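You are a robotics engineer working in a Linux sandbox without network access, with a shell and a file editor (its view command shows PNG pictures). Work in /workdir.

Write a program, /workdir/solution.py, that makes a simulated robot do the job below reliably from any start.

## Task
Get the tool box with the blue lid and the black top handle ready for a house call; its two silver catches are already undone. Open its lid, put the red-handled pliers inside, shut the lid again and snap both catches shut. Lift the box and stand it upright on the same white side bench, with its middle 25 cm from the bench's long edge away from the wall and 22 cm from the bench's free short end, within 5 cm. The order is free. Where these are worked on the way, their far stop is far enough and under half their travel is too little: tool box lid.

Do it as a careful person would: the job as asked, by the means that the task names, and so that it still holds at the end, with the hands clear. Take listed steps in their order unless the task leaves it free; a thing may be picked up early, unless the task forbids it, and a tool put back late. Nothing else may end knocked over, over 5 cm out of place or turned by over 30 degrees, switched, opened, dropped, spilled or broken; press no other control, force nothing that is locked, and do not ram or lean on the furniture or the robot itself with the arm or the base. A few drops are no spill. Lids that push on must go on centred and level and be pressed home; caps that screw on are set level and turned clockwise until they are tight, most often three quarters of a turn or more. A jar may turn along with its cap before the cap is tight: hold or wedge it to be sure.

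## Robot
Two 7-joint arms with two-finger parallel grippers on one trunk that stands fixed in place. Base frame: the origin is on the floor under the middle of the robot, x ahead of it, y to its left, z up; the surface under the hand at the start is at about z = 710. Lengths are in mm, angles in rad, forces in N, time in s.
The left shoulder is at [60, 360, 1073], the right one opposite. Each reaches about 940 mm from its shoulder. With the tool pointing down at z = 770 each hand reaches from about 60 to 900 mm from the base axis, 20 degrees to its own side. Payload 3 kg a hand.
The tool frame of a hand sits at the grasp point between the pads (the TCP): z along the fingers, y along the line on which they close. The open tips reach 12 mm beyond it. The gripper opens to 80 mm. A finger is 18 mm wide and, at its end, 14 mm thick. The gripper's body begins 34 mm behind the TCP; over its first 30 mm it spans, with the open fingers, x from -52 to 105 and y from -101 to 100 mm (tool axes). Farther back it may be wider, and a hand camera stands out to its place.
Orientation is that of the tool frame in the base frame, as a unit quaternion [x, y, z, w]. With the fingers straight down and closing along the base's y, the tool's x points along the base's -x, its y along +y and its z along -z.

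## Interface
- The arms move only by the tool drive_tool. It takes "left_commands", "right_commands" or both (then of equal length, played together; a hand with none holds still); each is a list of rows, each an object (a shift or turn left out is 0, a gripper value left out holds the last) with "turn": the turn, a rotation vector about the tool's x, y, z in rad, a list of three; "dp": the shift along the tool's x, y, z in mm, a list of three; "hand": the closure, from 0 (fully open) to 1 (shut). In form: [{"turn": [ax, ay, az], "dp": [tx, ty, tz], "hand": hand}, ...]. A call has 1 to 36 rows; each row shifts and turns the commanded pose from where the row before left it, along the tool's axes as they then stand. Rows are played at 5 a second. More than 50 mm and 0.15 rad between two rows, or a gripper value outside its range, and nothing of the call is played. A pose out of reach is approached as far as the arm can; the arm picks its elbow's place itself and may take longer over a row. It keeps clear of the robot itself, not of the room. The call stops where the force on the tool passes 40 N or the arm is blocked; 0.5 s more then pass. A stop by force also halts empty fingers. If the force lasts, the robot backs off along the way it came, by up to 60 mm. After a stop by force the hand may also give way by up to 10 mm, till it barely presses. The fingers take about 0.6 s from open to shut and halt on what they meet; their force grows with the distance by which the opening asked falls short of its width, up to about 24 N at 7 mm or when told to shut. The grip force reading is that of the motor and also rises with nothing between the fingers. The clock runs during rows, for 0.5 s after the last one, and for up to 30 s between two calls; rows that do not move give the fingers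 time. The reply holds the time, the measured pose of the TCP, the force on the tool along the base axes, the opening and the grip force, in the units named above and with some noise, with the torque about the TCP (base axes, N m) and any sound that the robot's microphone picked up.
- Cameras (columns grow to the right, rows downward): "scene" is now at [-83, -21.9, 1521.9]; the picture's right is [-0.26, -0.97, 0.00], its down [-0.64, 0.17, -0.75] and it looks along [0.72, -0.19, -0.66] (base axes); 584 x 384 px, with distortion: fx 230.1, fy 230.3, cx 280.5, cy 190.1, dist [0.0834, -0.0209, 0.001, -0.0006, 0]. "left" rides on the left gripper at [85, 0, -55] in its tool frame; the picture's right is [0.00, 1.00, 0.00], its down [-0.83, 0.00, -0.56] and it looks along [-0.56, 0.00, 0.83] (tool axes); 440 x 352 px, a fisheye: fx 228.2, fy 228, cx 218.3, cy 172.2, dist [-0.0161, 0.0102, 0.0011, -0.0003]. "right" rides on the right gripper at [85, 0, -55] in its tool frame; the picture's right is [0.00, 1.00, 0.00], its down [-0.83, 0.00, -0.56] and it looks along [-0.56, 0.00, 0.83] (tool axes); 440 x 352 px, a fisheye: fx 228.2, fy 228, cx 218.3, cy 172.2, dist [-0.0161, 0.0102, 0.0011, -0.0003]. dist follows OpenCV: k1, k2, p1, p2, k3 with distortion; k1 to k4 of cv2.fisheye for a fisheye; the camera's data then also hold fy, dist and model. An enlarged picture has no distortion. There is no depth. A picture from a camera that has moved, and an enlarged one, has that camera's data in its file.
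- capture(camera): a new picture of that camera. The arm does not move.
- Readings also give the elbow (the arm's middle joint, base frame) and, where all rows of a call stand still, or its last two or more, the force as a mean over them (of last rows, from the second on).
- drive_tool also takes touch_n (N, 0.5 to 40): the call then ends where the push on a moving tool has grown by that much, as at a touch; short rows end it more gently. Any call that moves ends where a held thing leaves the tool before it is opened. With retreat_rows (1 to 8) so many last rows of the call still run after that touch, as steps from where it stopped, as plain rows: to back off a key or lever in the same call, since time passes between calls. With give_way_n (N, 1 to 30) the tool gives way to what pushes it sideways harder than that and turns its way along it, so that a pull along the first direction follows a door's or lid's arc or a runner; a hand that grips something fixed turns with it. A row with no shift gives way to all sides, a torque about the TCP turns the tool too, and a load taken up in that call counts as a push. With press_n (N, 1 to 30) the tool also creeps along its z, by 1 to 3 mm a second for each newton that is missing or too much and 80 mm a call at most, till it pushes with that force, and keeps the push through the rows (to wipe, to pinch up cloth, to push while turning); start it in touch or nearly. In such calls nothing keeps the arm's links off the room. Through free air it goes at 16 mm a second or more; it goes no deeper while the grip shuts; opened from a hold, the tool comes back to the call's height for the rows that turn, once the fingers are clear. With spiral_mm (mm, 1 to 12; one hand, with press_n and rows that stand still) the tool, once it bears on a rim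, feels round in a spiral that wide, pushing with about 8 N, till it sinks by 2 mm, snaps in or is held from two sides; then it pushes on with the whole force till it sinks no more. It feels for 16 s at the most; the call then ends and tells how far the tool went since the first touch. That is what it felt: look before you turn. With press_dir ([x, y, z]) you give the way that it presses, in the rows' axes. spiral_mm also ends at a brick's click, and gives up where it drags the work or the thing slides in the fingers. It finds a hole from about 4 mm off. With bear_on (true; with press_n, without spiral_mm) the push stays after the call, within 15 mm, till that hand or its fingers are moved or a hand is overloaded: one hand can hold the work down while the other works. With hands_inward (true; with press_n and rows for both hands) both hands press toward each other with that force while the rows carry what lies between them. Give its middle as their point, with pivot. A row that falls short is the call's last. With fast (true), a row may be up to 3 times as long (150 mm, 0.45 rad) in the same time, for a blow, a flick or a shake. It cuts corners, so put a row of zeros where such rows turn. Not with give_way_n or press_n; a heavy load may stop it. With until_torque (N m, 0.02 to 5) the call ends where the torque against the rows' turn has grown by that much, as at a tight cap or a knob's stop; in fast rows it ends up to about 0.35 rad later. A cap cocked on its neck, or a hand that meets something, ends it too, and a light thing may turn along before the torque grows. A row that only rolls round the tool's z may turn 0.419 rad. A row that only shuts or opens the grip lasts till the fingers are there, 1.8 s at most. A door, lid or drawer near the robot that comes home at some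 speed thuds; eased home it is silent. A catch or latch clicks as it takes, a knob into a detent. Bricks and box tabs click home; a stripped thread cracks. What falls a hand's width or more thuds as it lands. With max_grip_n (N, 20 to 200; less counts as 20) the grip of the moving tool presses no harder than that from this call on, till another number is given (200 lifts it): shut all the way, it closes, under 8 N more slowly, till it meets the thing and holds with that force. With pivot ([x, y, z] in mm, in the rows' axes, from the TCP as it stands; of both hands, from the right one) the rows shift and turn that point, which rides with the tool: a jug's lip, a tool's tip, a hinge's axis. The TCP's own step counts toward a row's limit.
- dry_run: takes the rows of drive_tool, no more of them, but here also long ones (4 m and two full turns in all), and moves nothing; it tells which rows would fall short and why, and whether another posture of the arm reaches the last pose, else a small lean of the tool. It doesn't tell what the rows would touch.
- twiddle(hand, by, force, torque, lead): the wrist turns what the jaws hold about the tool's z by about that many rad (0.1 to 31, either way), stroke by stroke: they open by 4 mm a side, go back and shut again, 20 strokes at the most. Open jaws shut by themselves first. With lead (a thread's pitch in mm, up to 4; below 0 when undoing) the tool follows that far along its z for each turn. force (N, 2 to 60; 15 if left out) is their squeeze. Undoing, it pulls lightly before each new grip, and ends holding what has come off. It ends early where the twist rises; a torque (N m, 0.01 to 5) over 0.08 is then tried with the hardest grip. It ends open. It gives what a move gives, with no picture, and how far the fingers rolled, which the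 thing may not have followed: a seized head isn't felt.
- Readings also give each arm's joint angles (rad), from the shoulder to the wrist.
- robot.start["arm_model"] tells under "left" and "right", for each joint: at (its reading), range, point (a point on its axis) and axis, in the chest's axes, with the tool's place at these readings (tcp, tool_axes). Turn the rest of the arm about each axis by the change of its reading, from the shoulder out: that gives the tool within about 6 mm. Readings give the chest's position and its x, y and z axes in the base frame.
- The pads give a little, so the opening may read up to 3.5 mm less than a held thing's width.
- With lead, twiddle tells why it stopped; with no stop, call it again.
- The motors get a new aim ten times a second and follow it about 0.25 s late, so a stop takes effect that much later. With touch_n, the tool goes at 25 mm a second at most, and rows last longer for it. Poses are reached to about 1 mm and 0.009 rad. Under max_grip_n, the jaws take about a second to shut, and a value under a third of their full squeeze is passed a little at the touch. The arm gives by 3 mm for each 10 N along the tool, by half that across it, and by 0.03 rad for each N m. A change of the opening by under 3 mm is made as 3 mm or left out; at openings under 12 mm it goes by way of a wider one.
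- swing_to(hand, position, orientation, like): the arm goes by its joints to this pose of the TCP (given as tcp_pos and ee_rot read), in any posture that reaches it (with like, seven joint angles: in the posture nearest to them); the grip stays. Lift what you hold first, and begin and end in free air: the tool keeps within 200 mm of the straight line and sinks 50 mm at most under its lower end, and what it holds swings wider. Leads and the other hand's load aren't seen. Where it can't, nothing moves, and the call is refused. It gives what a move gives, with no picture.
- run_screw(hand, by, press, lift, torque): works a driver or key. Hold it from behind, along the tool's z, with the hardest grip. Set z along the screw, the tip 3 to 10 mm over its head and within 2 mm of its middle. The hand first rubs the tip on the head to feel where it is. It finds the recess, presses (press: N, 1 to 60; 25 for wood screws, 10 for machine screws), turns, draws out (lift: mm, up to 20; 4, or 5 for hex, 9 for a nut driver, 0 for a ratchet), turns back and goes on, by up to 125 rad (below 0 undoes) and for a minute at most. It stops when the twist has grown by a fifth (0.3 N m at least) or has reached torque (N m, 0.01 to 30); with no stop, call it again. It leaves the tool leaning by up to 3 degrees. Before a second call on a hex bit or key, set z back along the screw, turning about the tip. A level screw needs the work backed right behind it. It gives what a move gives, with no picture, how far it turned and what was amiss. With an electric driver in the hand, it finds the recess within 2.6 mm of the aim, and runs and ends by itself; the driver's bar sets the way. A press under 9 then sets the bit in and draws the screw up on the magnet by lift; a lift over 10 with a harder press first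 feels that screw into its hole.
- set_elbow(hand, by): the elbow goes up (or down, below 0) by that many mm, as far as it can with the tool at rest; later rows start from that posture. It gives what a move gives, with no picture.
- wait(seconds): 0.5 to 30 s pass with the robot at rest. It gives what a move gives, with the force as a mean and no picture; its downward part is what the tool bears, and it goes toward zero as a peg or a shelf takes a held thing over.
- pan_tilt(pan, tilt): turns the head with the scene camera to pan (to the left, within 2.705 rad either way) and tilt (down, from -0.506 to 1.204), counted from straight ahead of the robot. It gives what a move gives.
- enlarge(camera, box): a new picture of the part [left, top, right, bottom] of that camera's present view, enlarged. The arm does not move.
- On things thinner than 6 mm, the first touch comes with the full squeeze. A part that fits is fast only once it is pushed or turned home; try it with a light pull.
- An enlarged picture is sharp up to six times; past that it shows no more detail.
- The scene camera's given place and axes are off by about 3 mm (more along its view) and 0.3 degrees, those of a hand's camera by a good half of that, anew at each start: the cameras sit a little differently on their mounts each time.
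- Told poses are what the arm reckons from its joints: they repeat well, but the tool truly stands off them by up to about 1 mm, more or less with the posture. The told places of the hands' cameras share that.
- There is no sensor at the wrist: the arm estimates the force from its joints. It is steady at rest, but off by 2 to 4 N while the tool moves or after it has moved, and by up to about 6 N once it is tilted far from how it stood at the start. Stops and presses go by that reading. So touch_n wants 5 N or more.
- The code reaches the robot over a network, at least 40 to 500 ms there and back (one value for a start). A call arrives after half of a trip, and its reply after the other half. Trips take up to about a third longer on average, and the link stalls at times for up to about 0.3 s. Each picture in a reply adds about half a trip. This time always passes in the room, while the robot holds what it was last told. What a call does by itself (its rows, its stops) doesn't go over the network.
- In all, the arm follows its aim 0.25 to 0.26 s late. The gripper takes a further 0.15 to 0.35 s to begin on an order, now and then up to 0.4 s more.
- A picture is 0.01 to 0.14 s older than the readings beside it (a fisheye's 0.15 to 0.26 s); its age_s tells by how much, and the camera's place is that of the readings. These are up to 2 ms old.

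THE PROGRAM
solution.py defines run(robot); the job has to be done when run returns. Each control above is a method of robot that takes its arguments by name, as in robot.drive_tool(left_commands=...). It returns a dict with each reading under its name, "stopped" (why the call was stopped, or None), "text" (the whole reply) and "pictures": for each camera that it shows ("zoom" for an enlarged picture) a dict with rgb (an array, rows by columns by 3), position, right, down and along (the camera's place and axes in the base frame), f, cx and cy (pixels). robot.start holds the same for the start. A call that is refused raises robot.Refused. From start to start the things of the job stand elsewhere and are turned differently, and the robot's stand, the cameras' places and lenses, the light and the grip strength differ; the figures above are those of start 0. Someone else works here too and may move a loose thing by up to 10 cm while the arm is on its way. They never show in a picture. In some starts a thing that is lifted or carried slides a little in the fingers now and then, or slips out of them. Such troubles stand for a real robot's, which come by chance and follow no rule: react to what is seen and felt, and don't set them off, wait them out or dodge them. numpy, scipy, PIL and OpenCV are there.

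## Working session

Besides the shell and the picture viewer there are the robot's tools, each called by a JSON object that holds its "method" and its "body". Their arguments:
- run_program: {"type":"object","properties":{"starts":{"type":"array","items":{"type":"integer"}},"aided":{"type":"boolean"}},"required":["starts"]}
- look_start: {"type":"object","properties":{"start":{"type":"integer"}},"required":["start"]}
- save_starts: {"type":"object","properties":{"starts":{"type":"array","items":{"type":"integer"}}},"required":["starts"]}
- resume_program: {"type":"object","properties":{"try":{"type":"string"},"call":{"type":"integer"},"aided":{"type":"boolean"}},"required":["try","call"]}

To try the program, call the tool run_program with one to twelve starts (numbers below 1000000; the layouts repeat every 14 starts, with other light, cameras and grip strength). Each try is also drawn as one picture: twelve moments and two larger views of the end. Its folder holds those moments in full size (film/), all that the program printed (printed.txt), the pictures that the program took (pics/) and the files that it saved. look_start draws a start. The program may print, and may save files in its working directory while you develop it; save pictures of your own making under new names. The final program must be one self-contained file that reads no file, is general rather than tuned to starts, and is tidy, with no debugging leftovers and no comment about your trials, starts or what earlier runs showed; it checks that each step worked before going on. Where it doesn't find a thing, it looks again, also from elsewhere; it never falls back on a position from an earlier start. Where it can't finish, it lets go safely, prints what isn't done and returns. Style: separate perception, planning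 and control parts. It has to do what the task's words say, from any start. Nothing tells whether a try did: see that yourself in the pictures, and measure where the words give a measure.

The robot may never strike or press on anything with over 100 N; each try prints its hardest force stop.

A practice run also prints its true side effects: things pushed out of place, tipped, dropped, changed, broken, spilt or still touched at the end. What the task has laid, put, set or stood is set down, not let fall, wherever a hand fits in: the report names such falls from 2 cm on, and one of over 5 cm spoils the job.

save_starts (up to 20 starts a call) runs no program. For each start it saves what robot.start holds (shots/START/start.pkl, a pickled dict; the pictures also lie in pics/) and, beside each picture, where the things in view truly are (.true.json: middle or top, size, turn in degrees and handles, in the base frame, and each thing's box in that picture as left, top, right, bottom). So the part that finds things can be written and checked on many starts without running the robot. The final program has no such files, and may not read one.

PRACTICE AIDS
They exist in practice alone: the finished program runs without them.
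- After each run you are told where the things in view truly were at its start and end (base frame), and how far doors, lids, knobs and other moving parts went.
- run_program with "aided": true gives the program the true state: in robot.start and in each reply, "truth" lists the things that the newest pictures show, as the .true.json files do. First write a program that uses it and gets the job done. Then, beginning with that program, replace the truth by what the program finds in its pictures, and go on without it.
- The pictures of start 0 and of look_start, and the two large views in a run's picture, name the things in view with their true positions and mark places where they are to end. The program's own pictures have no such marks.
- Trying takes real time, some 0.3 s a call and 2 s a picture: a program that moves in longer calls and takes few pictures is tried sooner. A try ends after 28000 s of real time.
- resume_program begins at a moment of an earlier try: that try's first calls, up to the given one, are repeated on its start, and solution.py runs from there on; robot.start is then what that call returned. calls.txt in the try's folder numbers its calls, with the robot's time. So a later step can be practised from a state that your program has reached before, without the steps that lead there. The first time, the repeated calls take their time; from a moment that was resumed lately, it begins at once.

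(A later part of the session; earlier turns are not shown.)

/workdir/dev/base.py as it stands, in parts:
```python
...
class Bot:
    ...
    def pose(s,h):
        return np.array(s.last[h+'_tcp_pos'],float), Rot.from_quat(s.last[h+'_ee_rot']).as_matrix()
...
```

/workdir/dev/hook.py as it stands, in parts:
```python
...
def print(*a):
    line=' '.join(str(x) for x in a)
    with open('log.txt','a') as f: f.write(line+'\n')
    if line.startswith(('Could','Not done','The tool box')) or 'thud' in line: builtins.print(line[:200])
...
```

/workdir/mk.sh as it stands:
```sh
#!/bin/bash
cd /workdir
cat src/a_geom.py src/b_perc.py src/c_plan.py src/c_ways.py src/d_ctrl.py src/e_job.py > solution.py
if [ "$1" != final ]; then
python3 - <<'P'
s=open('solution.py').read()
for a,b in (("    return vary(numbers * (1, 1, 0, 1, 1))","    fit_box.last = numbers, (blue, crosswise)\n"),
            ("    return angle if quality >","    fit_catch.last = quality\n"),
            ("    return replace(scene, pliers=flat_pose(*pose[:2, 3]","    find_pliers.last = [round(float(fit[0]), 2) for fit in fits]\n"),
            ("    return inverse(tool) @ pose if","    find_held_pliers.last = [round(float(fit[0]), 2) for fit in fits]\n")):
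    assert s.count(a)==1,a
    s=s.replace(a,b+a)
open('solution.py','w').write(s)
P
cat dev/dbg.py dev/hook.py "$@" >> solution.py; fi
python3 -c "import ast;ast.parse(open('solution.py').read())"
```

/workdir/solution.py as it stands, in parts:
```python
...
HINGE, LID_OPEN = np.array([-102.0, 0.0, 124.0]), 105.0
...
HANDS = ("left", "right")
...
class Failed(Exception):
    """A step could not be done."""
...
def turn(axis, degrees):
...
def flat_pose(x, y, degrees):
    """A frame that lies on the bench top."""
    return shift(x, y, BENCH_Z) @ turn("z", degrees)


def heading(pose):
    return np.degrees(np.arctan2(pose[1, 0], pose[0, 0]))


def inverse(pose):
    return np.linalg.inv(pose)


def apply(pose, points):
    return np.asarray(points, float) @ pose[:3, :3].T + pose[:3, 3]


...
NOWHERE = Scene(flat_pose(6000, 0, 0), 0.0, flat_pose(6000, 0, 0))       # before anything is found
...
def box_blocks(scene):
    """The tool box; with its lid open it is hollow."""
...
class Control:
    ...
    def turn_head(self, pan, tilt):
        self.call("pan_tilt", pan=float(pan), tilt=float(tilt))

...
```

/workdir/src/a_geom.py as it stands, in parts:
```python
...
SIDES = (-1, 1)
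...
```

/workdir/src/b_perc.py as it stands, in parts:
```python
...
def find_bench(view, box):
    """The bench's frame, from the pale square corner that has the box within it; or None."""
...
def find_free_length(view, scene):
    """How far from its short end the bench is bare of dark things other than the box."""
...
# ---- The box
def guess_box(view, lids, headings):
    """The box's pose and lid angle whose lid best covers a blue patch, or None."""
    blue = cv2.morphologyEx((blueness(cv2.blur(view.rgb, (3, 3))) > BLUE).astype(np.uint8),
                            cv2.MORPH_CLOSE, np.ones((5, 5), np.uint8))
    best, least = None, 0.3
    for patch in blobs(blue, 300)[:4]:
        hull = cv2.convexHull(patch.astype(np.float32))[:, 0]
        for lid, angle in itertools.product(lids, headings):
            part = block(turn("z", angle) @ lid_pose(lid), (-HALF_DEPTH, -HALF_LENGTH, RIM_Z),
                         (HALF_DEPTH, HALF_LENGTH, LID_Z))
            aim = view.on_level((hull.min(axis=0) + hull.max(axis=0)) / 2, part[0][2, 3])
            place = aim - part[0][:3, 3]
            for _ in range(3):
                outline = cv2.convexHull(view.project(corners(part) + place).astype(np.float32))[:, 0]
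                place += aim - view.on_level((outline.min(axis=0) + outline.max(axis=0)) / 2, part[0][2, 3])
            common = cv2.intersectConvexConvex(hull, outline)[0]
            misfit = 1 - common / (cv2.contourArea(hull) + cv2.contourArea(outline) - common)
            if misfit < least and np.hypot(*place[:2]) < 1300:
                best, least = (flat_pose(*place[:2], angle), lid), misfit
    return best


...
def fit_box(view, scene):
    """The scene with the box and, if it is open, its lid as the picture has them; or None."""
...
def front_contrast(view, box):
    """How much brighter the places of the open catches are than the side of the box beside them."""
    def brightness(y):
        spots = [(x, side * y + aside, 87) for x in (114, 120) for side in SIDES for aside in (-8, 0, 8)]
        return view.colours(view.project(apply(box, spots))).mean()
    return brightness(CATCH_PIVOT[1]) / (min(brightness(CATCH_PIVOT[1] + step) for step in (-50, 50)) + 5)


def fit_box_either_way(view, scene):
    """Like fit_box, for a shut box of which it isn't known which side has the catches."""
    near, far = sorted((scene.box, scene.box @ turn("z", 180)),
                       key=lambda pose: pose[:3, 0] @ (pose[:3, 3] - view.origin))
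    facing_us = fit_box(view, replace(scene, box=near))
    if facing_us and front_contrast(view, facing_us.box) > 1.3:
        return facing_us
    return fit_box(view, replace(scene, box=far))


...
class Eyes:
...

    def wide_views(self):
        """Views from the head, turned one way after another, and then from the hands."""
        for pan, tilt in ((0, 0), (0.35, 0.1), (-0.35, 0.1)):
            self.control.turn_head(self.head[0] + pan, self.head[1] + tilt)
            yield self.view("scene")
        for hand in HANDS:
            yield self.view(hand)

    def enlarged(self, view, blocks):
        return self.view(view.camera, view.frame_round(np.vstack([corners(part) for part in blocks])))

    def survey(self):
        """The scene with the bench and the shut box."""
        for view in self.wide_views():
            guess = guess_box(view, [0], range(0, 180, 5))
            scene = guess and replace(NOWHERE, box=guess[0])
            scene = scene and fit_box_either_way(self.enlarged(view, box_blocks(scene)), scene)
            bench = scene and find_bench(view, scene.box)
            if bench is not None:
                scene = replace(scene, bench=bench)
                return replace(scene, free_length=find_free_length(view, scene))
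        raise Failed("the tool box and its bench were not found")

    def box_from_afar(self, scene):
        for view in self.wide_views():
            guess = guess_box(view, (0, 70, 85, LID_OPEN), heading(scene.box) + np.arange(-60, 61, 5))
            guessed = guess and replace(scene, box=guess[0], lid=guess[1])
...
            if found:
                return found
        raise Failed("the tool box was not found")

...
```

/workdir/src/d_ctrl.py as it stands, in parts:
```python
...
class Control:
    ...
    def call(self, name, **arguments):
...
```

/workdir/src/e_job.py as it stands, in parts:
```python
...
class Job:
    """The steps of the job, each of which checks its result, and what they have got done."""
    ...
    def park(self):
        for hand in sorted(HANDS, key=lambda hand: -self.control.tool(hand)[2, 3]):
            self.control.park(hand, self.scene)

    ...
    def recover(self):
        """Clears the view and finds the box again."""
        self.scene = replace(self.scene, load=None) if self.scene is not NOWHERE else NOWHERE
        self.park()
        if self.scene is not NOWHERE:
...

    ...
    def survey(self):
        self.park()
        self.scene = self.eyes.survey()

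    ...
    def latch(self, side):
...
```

{"method": "run_program", "body": {"starts": [0,1,5,12], "aided": true}}

```text
start 0: the program ran to its end; ended at 20 s after 21 calls; force stops 0; side effects: none; picture: runs/038_start0/film.png
truly, at the start (base frame, mm): tool box lid middle [670.0, 80.0, 874.0], turned to -0.0 degrees (shut 0.0, open 105.0); pliers middle [594.0, -231.0, 718.0], turned 126.0 degrees; tool box middle [669.0, 80.0, 771.0], turned -133.0 degrees; left tool box catch middle [651.0, 249.0, 796.0], turned to 90.0 degrees (shut 0.0, open 90.0); right tool box catch middle [500.0, 84.0, 796.0], turned to 90.0 degrees (shut 0.0, open 90.0)
truly, at the end (base frame, mm): tool box lid middle [670.0, 80.0, 874.0], turned to -0.0 degrees (shut 0.0, open 105.0); pliers middle [594.0, -231.0, 718.0], turned 126.0 degrees; tool box middle [669.0, 80.0, 771.0], turned -133.0 degrees; left tool box catch middle [651.0, 249.0, 796.0], turned to 90.0 degrees (shut 0.0, open 90.0); right tool box catch middle [500.0, 84.0, 796.0], turned to 90.0 degrees (shut 0.0, open 90.0)
truly, parts that move: tool box lid turns from 0 (shut) to 105 (open) degrees: -0 at the start, -0 to -0 on the way, -0 at the end; left tool box catch turns from 0 (shut) to 90 (open) degrees: 90 at the start, 90 to 90 on the way, 90 at the end; right tool box catch turns from 0 (shut) to 90 (open) degrees: 90 at the start, 90 to 90 on the way, 90 at the end
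Could survey left -0.5,1.9,-0.1deg 3.2,-7.4,-0.1deg 579.0
Could box left -0.5,1.8,-0.1deg
Could pliers left none
Could survey right -1.4,-3.7,-0.0deg -6.1,-1.0,-0.4deg 411.0
Could box right -1.3,-3.7,-0.1deg
Could pliers right 3.9,1.8,-1.1deg

start 1: the program ran to its end; ended at 23 s after 18 calls; force stops 0; side effects: none; picture: runs/038_start1/film.png
truly, at the start (base frame, mm): tool box lid middle [823.0, 73.0, 874.0], turned to -0.0 degrees (shut 0.0, open 105.0); pliers middle [463.0, -81.0, 718.0], turned 52.0 degrees; tool box middle [822.0, 73.0, 771.0], turned -45.0 degrees; left tool box catch middle [653.0, 62.0, 796.0], turned to 90.0 degrees (shut 0.0, open 90.0); right tool box catch middle [811.0, -96.0, 796.0], turned to 90.0 degrees (shut 0.0, open 90.0); white side bench top [530.0, -177.0, 710.0], turned -135.0 degrees
truly, at the end (base frame, mm): tool box lid middle [823.0, 73.0, 874.0], turned to -0.0 degrees (shut 0.0, open 105.0); pliers middle [463.0, -81.0, 718.0], turned 52.0 degrees; tool box middle [822.0, 73.0, 771.0], turned -45.0 degrees; left tool box catch middle [653.0, 62.0, 796.0], turned to 90.0 degrees (shut 0.0, open 90.0); right tool box catch middle [811.0, -96.0, 796.0], turned to 90.0 degrees (shut 0.0, open 90.0); white side bench top [530.0, -177.0, 710.0], turned -135.0 degrees
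truly, parts that move: tool box lid turns from 0 (shut) to 105 (open) degrees: -0 at the start, -0 to -0 on the way, -0 at the end; left tool box catch turns from 0 (shut) to 90 (open) degrees: 90 at the start, 90 to 90 on the way, 90 at the end; right tool box catch turns from 0 (shut) to 90 (open) degrees: 90 at the start, 90 to 90 on the way, 90 at the end
Could survey left 6.3,-2.6,179.0deg 168.1,88.6,10.6deg 366.0
Could box left 1.4,-0.8,0.4deg
Could pliers left 3.8,0.8,-1.1deg
Could not right the tool box and its bench were not found
Could not right the tool box was not found
Could pliers right 2.2,-1.7,0.1deg

start 5: the program ran to its end; ended at 21 s after 21 calls; force stops 0; side effects: none; picture: runs/038_start5/film.png
truly, at the start (base frame, mm): tool box lid middle [686.0, 225.0, 874.0], turned to -0.0 degrees (shut 0.0, open 105.0); pliers middle [609.0, -180.0, 718.0], turned -161.0 degrees; tool box middle [686.0, 225.0, 771.0], turned -122.0 degrees; left tool box catch middle [637.0, 388.0, 796.0], turned to 90.0 degrees (shut 0.0, open 90.0); right tool box catch middle [518.0, 198.0, 796.0], turned to 90.0 degrees (shut 0.0, open 90.0); white side bench top [566.0, 0.0, 710.0], turned -135.0 degrees
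truly, at the end (base frame, mm): tool box lid middle [686.0, 225.0, 874.0], turned to -0.0 degrees (shut 0.0, open 105.0); pliers middle [609.0, -180.0, 718.0], turned -161.0 degrees; tool box middle [686.0, 225.0, 771.0], turned -122.0 degrees; left tool box catch middle [637.0, 388.0, 796.0], turned to 90.0 degrees (shut 0.0, open 90.0); right tool box catch middle [518.0, 198.0, 796.0], turned to 90.0 degrees (shut 0.0, open 90.0); white side bench top [566.0, 0.0, 710.0], turned -135.0 degrees
truly, parts that move: tool box lid turns from 0 (shut) to 105 (open) degrees: -0 at the start, -0 to -0 on the way, -0 at the end; left tool box catch turns from 0 (shut) to 90 (open) degrees: 90 at the start, 90 to 90 on the way, 90 at the end; right tool box catch turns from 0 (shut) to 90 (open) degrees: 90 at the start, 90 to 90 on the way, 90 at the end
Could survey left -0.4,1.5,0.2deg 5.3,-7.3,-0.2deg 510.0
Could box left -0.4,1.6,0.2deg
Could pliers left 3.1,-5.3,2.7deg
Could survey right -1.1,-3.2,-0.2deg -10.0,-1.7,-0.5deg 474.0
Could box right -1.0,-3.3,-0.2deg
Could pliers right 3.5,-1.1,0.2deg

start 12: the program ran to its end; ended at 14 s after 17 calls; force stops 0; side effects: none; picture: runs/038_start12/film.png
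truly, at the start (base frame, mm): tool box lid middle [818.0, 25.0, 874.0], turned to -0.0 degrees (shut 0.0, open 105.0); pliers middle [352.0, -116.0, 718.0], turned 114.0 degrees; tool box middle [817.0, 26.0, 771.0], turned -121.0 degrees; left tool box catch middle [766.0, 187.0, 796.0], turned to 90.0 degrees (shut 0.0, open 90.0); right tool box catch middle [651.0, -5.0, 796.0], turned to 90.0 degrees (shut 0.0, open 90.0); white side bench top [566.0, -71.0, 710.0], turned -135.0 degrees; portable television middle [795.0, -324.0, 835.0], turned -135.0 degrees
truly, at the end (base frame, mm): tool box lid middle [818.0, 25.0, 874.0], turned to -0.0 degrees (shut 0.0, open 105.0); pliers middle [352.0, -116.0, 718.0], turned 114.0 degrees; tool box middle [817.0, 26.0, 771.0], turned -121.0 degrees; left tool box catch middle [766.0, 187.0, 796.0], turned to 90.0 degrees (shut 0.0, open 90.0); right tool box catch middle [651.0, -5.0, 796.0], turned to 90.0 degrees (shut 0.0, open 90.0); white side bench top [566.0, -71.0, 710.0], turned -135.0 degrees
truly, parts that move: tool box lid turns from 0 (shut) to 105 (open) degrees: -0 at the start, -0 to -0 on the way, -0 at the end; left tool box catch turns from 0 (shut) to 90 (open) degrees: 90 at the start, 90 to 90 on the way, 90 at the end; right tool box catch turns from 0 (shut) to 90 (open) degrees: 90 at the start, 90 to 90 on the way, 90 at the end
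Could not left the tool box and its bench were not found
Could not left the tool box was not found
Could pliers left -1.5,2.8,0.1deg
Could not right the tool box and its bench were not found
Could not right the tool box was not found
Could pliers right 1.9,2.8,-0.9deg
```

```bash
cd /workdir && python3 - <<'E'
def sub(path,*pairs):
    s=open(path).read()
    for a,b in pairs:
        assert s.count(a)==1,(path,a,s.count(a))
        s=s.replace(a,b)
    open(path,'w').write(s)
s=open('src/b_perc.py').read()
a=s.index("    def wide_views"); b=s.index("    def enlarged(")
s=s[:a]+'''    def head_views(self):
        """Views from the head, turned one way after another."""
        for pan, tilt in ((0, 0), (0.35, 0.1), (-0.35, 0.1)):
            self.control.turn_head(self.head[0] + pan, self.head[1] + tilt)
            yield self.view("scene")

    def wide_views(self):
        """Views from the head, and then from the hands."""
        return itertools.chain(self.head_views(), map(self.view, HANDS))

'''+s[b:]
a=s.index("    def survey"); b=s.index("    def box_from_afar")
s=s[:a]+'''    def shut_box(self):
        """A scene with nothing but the shut box."""
        for view in self.wide_views():
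            guessed = guess_box(view, NOWHERE, [0], range(0, 180, 5))
            found = guessed and fit_box_either_way(self.enlarged(view, box_blocks(guessed)), guessed)
            if found:
                return found
        raise Failed("the tool box was not found")

    def bench_under_box(self, scene):
        for view in self.head_views():
            bench = find_bench(view, scene.box)
            if bench is not None:
                scene = replace(scene, bench=bench)
                return replace(scene, free_length=find_free_length(view, scene))
        raise Failed("the bench was not found")

'''+s[b:]
open('src/b_perc.py','w').write(s)
sub('src/b_perc.py',('''            guess = guess_box(view, (0, 70, 85, LID_OPEN), heading(scene.box) + np.arange(-60, 61, 5))
            guessed = guess and replace(scene, box=guess[0], lid=guess[1])
''','''            guessed = guess_box(view, scene, (0, 70, 85, LID_OPEN), heading(scene.box) + np.arange(-60, 61, 5))
'''),('''def guess_box(view, lids, headings):
    """The box's pose and lid angle whose lid best covers a blue patch, or None."""''','''def guess_box(view, scene, lids, headings):
    """The scene with that box and lid angle for which the lid best covers a blue patch; or None."""'''),
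("best, least = (flat_pose(*place[:2], angle), lid), misfit","best, least = replace(scene, box=flat_pose(*place[:2], angle), lid=lid), misfit"),
('''    near, far = sorted((scene.box, scene.box @ turn("z", 180)),
                       key=lambda pose: pose[:3, 0] @ (pose[:3, 3] - view.origin))
    facing_us = fit_box(view, replace(scene, box=near))
    if facing_us and front_contrast(view, facing_us.box) > 1.3:
        return facing_us
    return fit_box(view, replace(scene, box=far))
''','''    x, y, _ = apply(inverse(scene.box), view.origin)
    if abs(x) < abs(y) / 4:                 # neither long side can be seen from here
        return None
    near = scene.box if x > 0 else scene.box @ turn("z", 180)
    facing_us = fit_box(view, replace(scene, box=near))
    if facing_us and front_contrast(view, facing_us.box) > 1.3:
        return facing_us
    return fit_box(view, replace(scene, box=near @ turn("z", 180)))
'''))
sub('src/e_job.py',("self.scene = self.eyes.survey()","self.scene = self.eyes.bench_under_box(self.eyes.shut_box())"),
('''        self.scene = replace(self.scene, load=None) if self.scene is not NOWHERE else NOWHERE
        self.park()
''','''        self.park()
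'''))
E
grep -n "load" src/e_job.py src/c_ways.py; ./mk.sh final; python3 -m pyflakes solution.py 2>&1 | head; awk 'length>120{print FILENAME": "FNR": "length}' src/*; sed -n '/^class Eyes/,$p' src/b_perc.py; cat src/e_job.py
```

```text
src/c_ways.py:21:    return [(first @ shift(z=-look_from), replace(before, load=None)), *held,
src/c_ways.py:22:            (last @ shift(z=-draw_back), replace(after, load=None))]
src/c_ways.py:138:    loaded = replace(scene, load=inverse(grip))
src/c_ways.py:140:    return with_ends(held + [(place @ grip, loaded) for place in places], 125, draw_back)
python3.13: No module named pyflakes
class Eyes:
    """Takes pictures and brings the scene up to date with them."""

    def __init__(self, control, start):
        self.control, self.head = control, start["head pan, tilt"]
        self.gains = {camera: white_balance(picture) for camera, picture in start["pictures"].items()}
        self.mounts = {hand: mount_error(View(hand, start["pictures"][hand], self.gains[hand]),
                                         control.tool(hand), control.gap(hand)) for hand in HANDS}

    def view(self, camera, frame=None):
        view = View(camera, self.control.picture(camera, frame), self.gains[camera])
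        if camera in HANDS:
            tool = self.control.tool(camera)
            view.origin += tool[:3, :3] @ self.mounts[camera]
            view.screens = hand_screens(tool, self.control.gap(camera))
        return view

    def head_views(self):
        """Views from the head, turned one way after another."""
        for pan, tilt in ((0, 0), (0.35, 0.1), (-0.35, 0.1)):
            self.control.turn_head(self.head[0] + pan, self.head[1] + tilt)
            yield self.view("scene")

    def wide_views(self):
        """Views from the head, and then from the hands."""
        return itertools.chain(self.head_views(), map(self.view, HANDS))

    def enlarged(self, view, blocks):
        return self.view(view.camera, view.frame_round(np.vstack([corners(part) for part in blocks])))

    def shut_box(self):
        """A scene with nothing but the shut box."""
        for view in self.wide_views():
            guessed = guess_box(view, NOWHERE, [0], range(0, 180, 5))
            found = guessed and fit_box_either_way(self.enlarged(view, box_blocks(guessed)), guessed)
            if found:
                return found
        raise Failed("the tool box was not found")

    def bench_under_box(self, scene):
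        for view in self.head_views():
            bench = find_bench(view, scene.box)
            if bench is not None:
                scene = replace(scene, bench=bench)
                return replace(scene, free_length=find_free_length(view, scene))
        raise Failed("the bench was not found")

    def box_from_afar(self, scene):
        for view in self.wide_views():
            guessed = guess_box(view, scene, (0, 70, 85, LID_OPEN), heading(scene.box) + np.arange(-60, 61, 5))
            found = guessed and fit_box(self.enlarged(view, box_blocks(guessed)), guessed)
            if found:
                return found
        raise Failed("the tool box was not found")

    def pliers_from_afar(self, scene):
        for view in self.wide_views():
            for spot in red_spots(view, scene)[:3]:
                close = self.enlarged(view, [block(shift(*spot), (-90, -90, -5), (90, 90, 5))])
                found = find_pliers(close, scene, spot, 80)
                if found:
                    return found
        return None

    def box_from_hand(self, hand, scene):
        found = fit_box(self.view(hand), scene)
        if not found:
            raise Failed("the tool box is not as expected")
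        return found

    def catch_from_hand(self, side, hand, scene):
        view = self.view(hand)
        found = fit_box(view, scene)
        angle = found and fit_catch(view, found, side)
        if angle is None:
            raise Failed("the catch is not where expected")
        return found.with_catch(side, CATCH_OPEN if angle > 75 else angle)

    def held_pliers(self, hand, load):
        """Where the held pliers are in the tool's frame; as they were taken, if that can't be seen."""
        seen = find_held_pliers(self.view(hand), self.control.tool(hand), load)
        return load if seen is None else seen

    def pliers_from_hand(self, hand, scene):
        found = find_pliers(self.view(hand), scene, scene.pliers[:3, 3], 220)
        if not found:
            raise Failed("the pliers are not where they were")
        return found


# ------------------------------------------------------------------------------------------------
# The job
# ------------------------------------------------------------------------------------------------
SPEED, FEELING_SPEED, GENTLE_SPEED = 65.0, 25.0, 10.0
DRAG_FORCE = 14.0
ATTEMPTS = 12

# The openings that tell that the jaws hold the right thing.
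TAB_GAPS, CATCH_GAPS, BAR_GAPS = ((width - 5, width + 4) for width in (TAB_WIDTH, CATCH_WIDTH, BAR_WIDTH))
PLIERS_GAPS, TAB_FACE_GAPS, ANY_GAP = (PLIERS_WIDTH - 12, PLIERS_WIDTH + 4), (4, 14), (-1, FULL_GAP)


def poses_of(way):
    return [pose for pose, _ in way]


class Job:
    """The steps of the job, each of which checks its result, and what they have got done."""

    def __init__(self, robot):
        self.planner = Planner(robot.start)
        self.control = Control(robot, self.planner)
        self.eyes = Eyes(self.control, robot.start)
        self.scene = NOWHERE
        self.aside = None                   # where the pliers lie along the box, once they are in it
        self.latched = set()
        self.placed = False

    def steps_left(self):
        stowed = self.aside is not None
        steps = [(self.scene is NOWHERE, "find the tool box", self.survey),
                 (not stowed and self.scene.pliers is None, "find the pliers", self.find_pliers),
                 (not stowed and self.scene.lid < LID_STAYS, "open the lid", self.open_lid),
                 (not stowed, "put the pliers in", self.stow_pliers),
                 (not stowed or self.scene.lid > 0, "shut the lid", self.shut_lid),
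                 (-1 not in self.latched, "snap the left catch", partial(self.latch, -1)),
                 (1 not in self.latched, "snap the right catch", partial(self.latch, 1)),
                 (not self.placed, "carry the box to its place", self.carry)]
        return [(name, step) for due, name, step in steps if due]

    # ---- Moves that all steps share
    def park(self):
        for hand in sorted(HANDS, key=lambda hand: -self.control.tool(hand)[2, 3]):
            self.control.park(hand, self.scene)

    def go_to(self, plan):
        if plan is None:
            raise Failed("neither arm can get there")
        self.control.park(other_hand(plan.hand), self.scene)
        self.control.swing(plan.hand, plan.postures[0], self.scene)
        return plan.hand

    def can_follow(self, hand, way):
        way = [(self.control.tool(hand), way[0][1]), *way]
        return self.planner.follow(hand, way, self.control.joints(other_hand(hand)), self.control.joints(hand))

    def reach(self, make_way, options, look):
        """Brings a hand to where a way begins. Gives it, the way as seen from there, and its option."""
        for _ in range(4):
            plan = self.planner.choose(make_way, self.scene, options)
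            hand = self.go_to(plan)
            self.scene = look(hand, self.scene)
            way = make_way(self.scene, plan.option)
            if distance(self.control.tool(hand), way[0][0]) < 25:
                if self.can_follow(hand, way):
                    return hand, way, plan.option
                options = [option for option in options if option is not plan.option]
        raise Failed("the hand found no way from where it looked")

    def follow(self, hand, poses, speed=SPEED, **options):
        if not self.control.move(hand, poses, speed, **options):
            raise Failed(self.control.reply["stopped"] or "a pose was out of reach")

    @contextmanager
    def holding(self, hand, way, widths):
        """Grasps where the way says, and lets go afterwards; if it fails, where the thing was taken."""
        grasp = way[1][0]
        try:
            self.follow(hand, [way[0][0], grasp @ shift(z=-45)])
            self.control.move(hand, [grasp], FEELING_SPEED, touch_n=10)
            if distance(self.control.tool(hand), grasp) > 5:
                raise Failed("the fingers met something on the way to their hold")
            if not widths[0] < self.control.grip(hand, 0) < widths[1]:
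                raise Failed("the jaws missed their hold")
            yield
        except Failed:
            self.control.call("wait", seconds=1)
            if 5 < self.control.gap(hand) < FULL_GAP - 3:
                self.put_back(hand, way)
            raise
        finally:
            self.control.grip(hand, FULL_GAP)
            back = self.control.aim[hand] @ inverse(way[-2][0]) @ way[-1][0]
            self.control.move(hand, [back], SPEED)

    def put_back(self, hand, way):
        poses = densify(poses_of(way[1:-1]), 10, 0.1)
        passed = np.argmin([distance(pose, self.control.tool(hand)) for pose in poses])
        self.control.move(hand, poses[passed::-1], FEELING_SPEED, touch_n=20)

    def recover(self):
        """Clears the view and finds the box again."""
        self.park()
        if self.scene is not NOWHERE:
            self.scene = replace(self.eyes.box_from_afar(self.scene), pliers=None)

    # ---- The steps
    def survey(self):
        self.park()
        self.scene = self.eyes.bench_under_box(self.eyes.shut_box())

    def find_pliers(self):
        """Looks from the head, and then from above: into the open box and over the bench."""
        found = self.eyes.pliers_from_afar(self.scene)
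        if found and is_in_box(found, found.pliers):
            found = None
        points = [self.scene.box[:3, 3]] + [apply(self.scene.bench, (250, y, 0)) for y in (200, 550)]
        while points and not found:
            point = points.pop(0)
            plan = self.planner.choose(partial(looking_way, point), self.scene, LOOK_OPTIONS)
            if plan:
                view = self.eyes.view(self.go_to(plan))
                self.aside = pliers_in_box(view, self.scene) if self.scene.lid > LID_STAYS else None
                if self.aside is not None:
                    return
                found = find_pliers(view, self.scene, point, 400)
        if not found:
            raise Failed("the pliers were not found")
        self.scene = found

    def make_pliers_handy(self, opened):
        """Moves the pliers, unless they can be stowed in the opened box from where they lie."""
        for _ in range(3):
            if are_handy(self.planner, opened):
                return
            options = shift_options(self.planner, opened)
            if self.planner.choose(shift_way, self.scene, options):
                self.shift_pliers(options)
                return
            self.drag_pliers()
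            opened = replace(opened, pliers=self.scene.pliers, spread=self.scene.spread)
        raise Failed("the pliers are not free to be taken")

    def shift_pliers(self, options):
        hand, way, (place, *_) = self.reach(shift_way, options, self.eyes.pliers_from_hand)
        with self.holding(hand, way, PLIERS_GAPS):
            self.follow(hand, poses_of(way[2:-2]))
            self.control.move(hand, [way[-2][0]], GENTLE_SPEED, touch_n=6)
        self.scene = self.eyes.pliers_from_hand(hand, replace(self.scene, pliers=place))

    def drag_pliers(self):
        hand, way, (place, *_) = self.reach(drag_way, drag_options(self.scene), self.eyes.pliers_from_hand)
        above, first, last, _ = poses_of(way)
        self.control.grip(hand, 0)
        self.control.move(hand, [above, first @ shift(z=-30)], SPEED)
        self.control.move(hand, [first @ shift(z=6)], FEELING_SPEED, touch_n=6)
        if distance(self.control.tool(hand), first) < 8:
            self.control.rub(hand, last[:3, 3] - first[:3, 3], DRAG_FORCE, FEELING_SPEED)
        self.control.move(hand, [self.control.aim[hand] @ shift(z=-distance(above, first))], SPEED)
        self.control.grip(hand, FULL_GAP)
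        self.scene = self.eyes.pliers_from_hand(hand, replace(self.scene, pliers=place))

    def open_lid(self):
        opened = with_lid_open(self.planner, self.scene)
        self.make_pliers_handy(opened)
        if distance(opened.box, self.scene.box) > 1:
            self.pull_box(distance(opened.box, self.scene.box) + 6)
            return
        hand, way, _ = self.reach(opening_way, LID_OPTIONS, self.eyes.box_from_hand)
        with self.holding(hand, way, TAB_GAPS):
            self.follow(hand, poses_of(way[2:-2]))
            self.control.move(hand, [way[-2][0]], FEELING_SPEED, touch_n=10)
            self.scene = way[-1][1]
        self.scene = self.eyes.box_from_hand(hand, self.scene)

    def pull_box(self, length):
        hand, way, _ = self.reach(partial(pulling_way, length), PULL_OPTIONS, self.eyes.box_from_hand)
        with self.holding(hand, way, TAB_FACE_GAPS):
            self.follow(hand, poses_of(way[2:-1]), FEELING_SPEED)
            self.scene = way[-1][1]
        self.scene = self.eyes.box_from_hand(hand, self.scene)

    def stow_pliers(self):
        self.make_pliers_handy(self.scene)
        hand, way, (aside, about, _) = self.reach(stow_way, STOW_OPTIONS, self.eyes.pliers_from_hand)
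        poses, taken = poses_of(way), inverse(pliers_grip())
        risen = next(i for i in range(2, len(poses)) if poses[i][2, 3] > BENCH_Z + HIGH)
        with self.holding(hand, way, PLIERS_GAPS):
            self.follow(hand, poses[2:risen + 1])
            hanging = apply(poses[risen] @ self.eyes.held_pliers(hand, taken), PLIERS_BULK[:, :3])
            if hanging[:, 2].min() < BENCH_Z + RIM_Z + 15:
                raise Failed("the pliers hang too low to pass the rim")
            self.follow(hand, poses[risen + 1:-2])
            along = apply(inverse(self.eyes.held_pliers(hand, taken)), (0, 0, 8))[0]
            down = stowed_pose(self.scene, aside, about) @ pliers_grip(np.clip(along, HOLD - 10, HOLD + 14))
            self.follow(hand, [raised(down, HIGH - FLOOR_Z)])
            self.follow(hand, [raised(down, 20)], FEELING_SPEED, touch_n=10)
            self.control.move(hand, [raised(down, -2)], GENTLE_SPEED, touch_n=6)
        self.aside = pliers_in_box(self.eyes.view(hand), self.scene)
        if self.aside is None:
            raise Failed("the pliers are not seen in the box")

    def shut_lid(self):
        hand, way, _ = self.reach(shutting_way, LID_OPTIONS, self.eyes.box_from_hand)
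        with self.holding(hand, way, TAB_GAPS):
            self.follow(hand, poses_of(way[2:-2]))
            self.control.move(hand, [raised(way[-2][0], -3)], GENTLE_SPEED / 2, touch_n=10)
            self.scene = way[-1][1]
        self.scene = self.eyes.box_from_hand(hand, self.scene)

    def latch(self, side):
        look = partial(self.eyes.catch_from_hand, side)
        clicks = self.control.clicks
        if self.scene.catch(side) > 2 * CATCH_UP:
            hand, way, _ = self.reach(partial(swing_way, side), SWING_OPTIONS, look)
            with self.holding(hand, way, CATCH_GAPS):
                self.follow(hand, poses_of(way[2:-1]), 40)
                self.scene = way[-1][1]
        hand, way, _ = self.reach(partial(squeeze_way, side), SQUEEZE_OPTIONS, look)
        with self.holding(hand, way, ANY_GAP):
            pass
        if self.control.clicks == clicks:
            self.scene = look(hand, self.scene)
            if self.scene.catch(side) > CATCH_UP / 2:
                raise Failed("the catch did not snap")
        self.scene = self.scene.with_catch(side, 0.0)
        self.latched.add(side)

    def carry(self):
        hand, way, _ = self.reach(partial(carry_way, self.aside), CARRY_OPTIONS, self.eyes.box_from_hand)
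        with self.holding(hand, way, BAR_GAPS):
            self.follow(hand, poses_of(way[2:-2]))
            self.control.move(hand, [raised(way[-2][0], -3)], GENTLE_SPEED, touch_n=20)
            self.scene = way[-1][1]
        self.recover()
        self.placed = distance(self.scene.box, goal_pose(self.scene, False)) < 25
        if not self.placed:
            raise Failed("the box is not in its place")


def run(robot):
    job, attempts = Job(robot), Counter()
    while steps := job.steps_left():
        name, step = steps[0]
        attempts[name] += 1
        if attempts[name] > ATTEMPTS:
            print("Not done:", ", ".join(name for name, _ in steps))
            return
        try:
            step()
        except Failed as failure:
            print(f"Could not {name}: {failure}")
            with suppress(Failed):
                job.recover()
    print("The tool box is packed, latched and in its place.")
```

```bash
cd /workdir && cat > dev/x33.py <<'E'
def run(robot):
    job=Job(robot); job.survey(); c=job.control
    for h in HANDS: c.call('drive_tool',**{h+'_commands':[{'hand':0.0},{'dp':[0,0,1]}]},max_grip_n=20)
    for side in SIDES:
        try: job.latch(side)
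        except Failed as f: print('Could not',side,f); job.recover()
    print('Could clicks',c.clicks)
E
./mk.sh dev/x33.py
```

```text
(no output)
```

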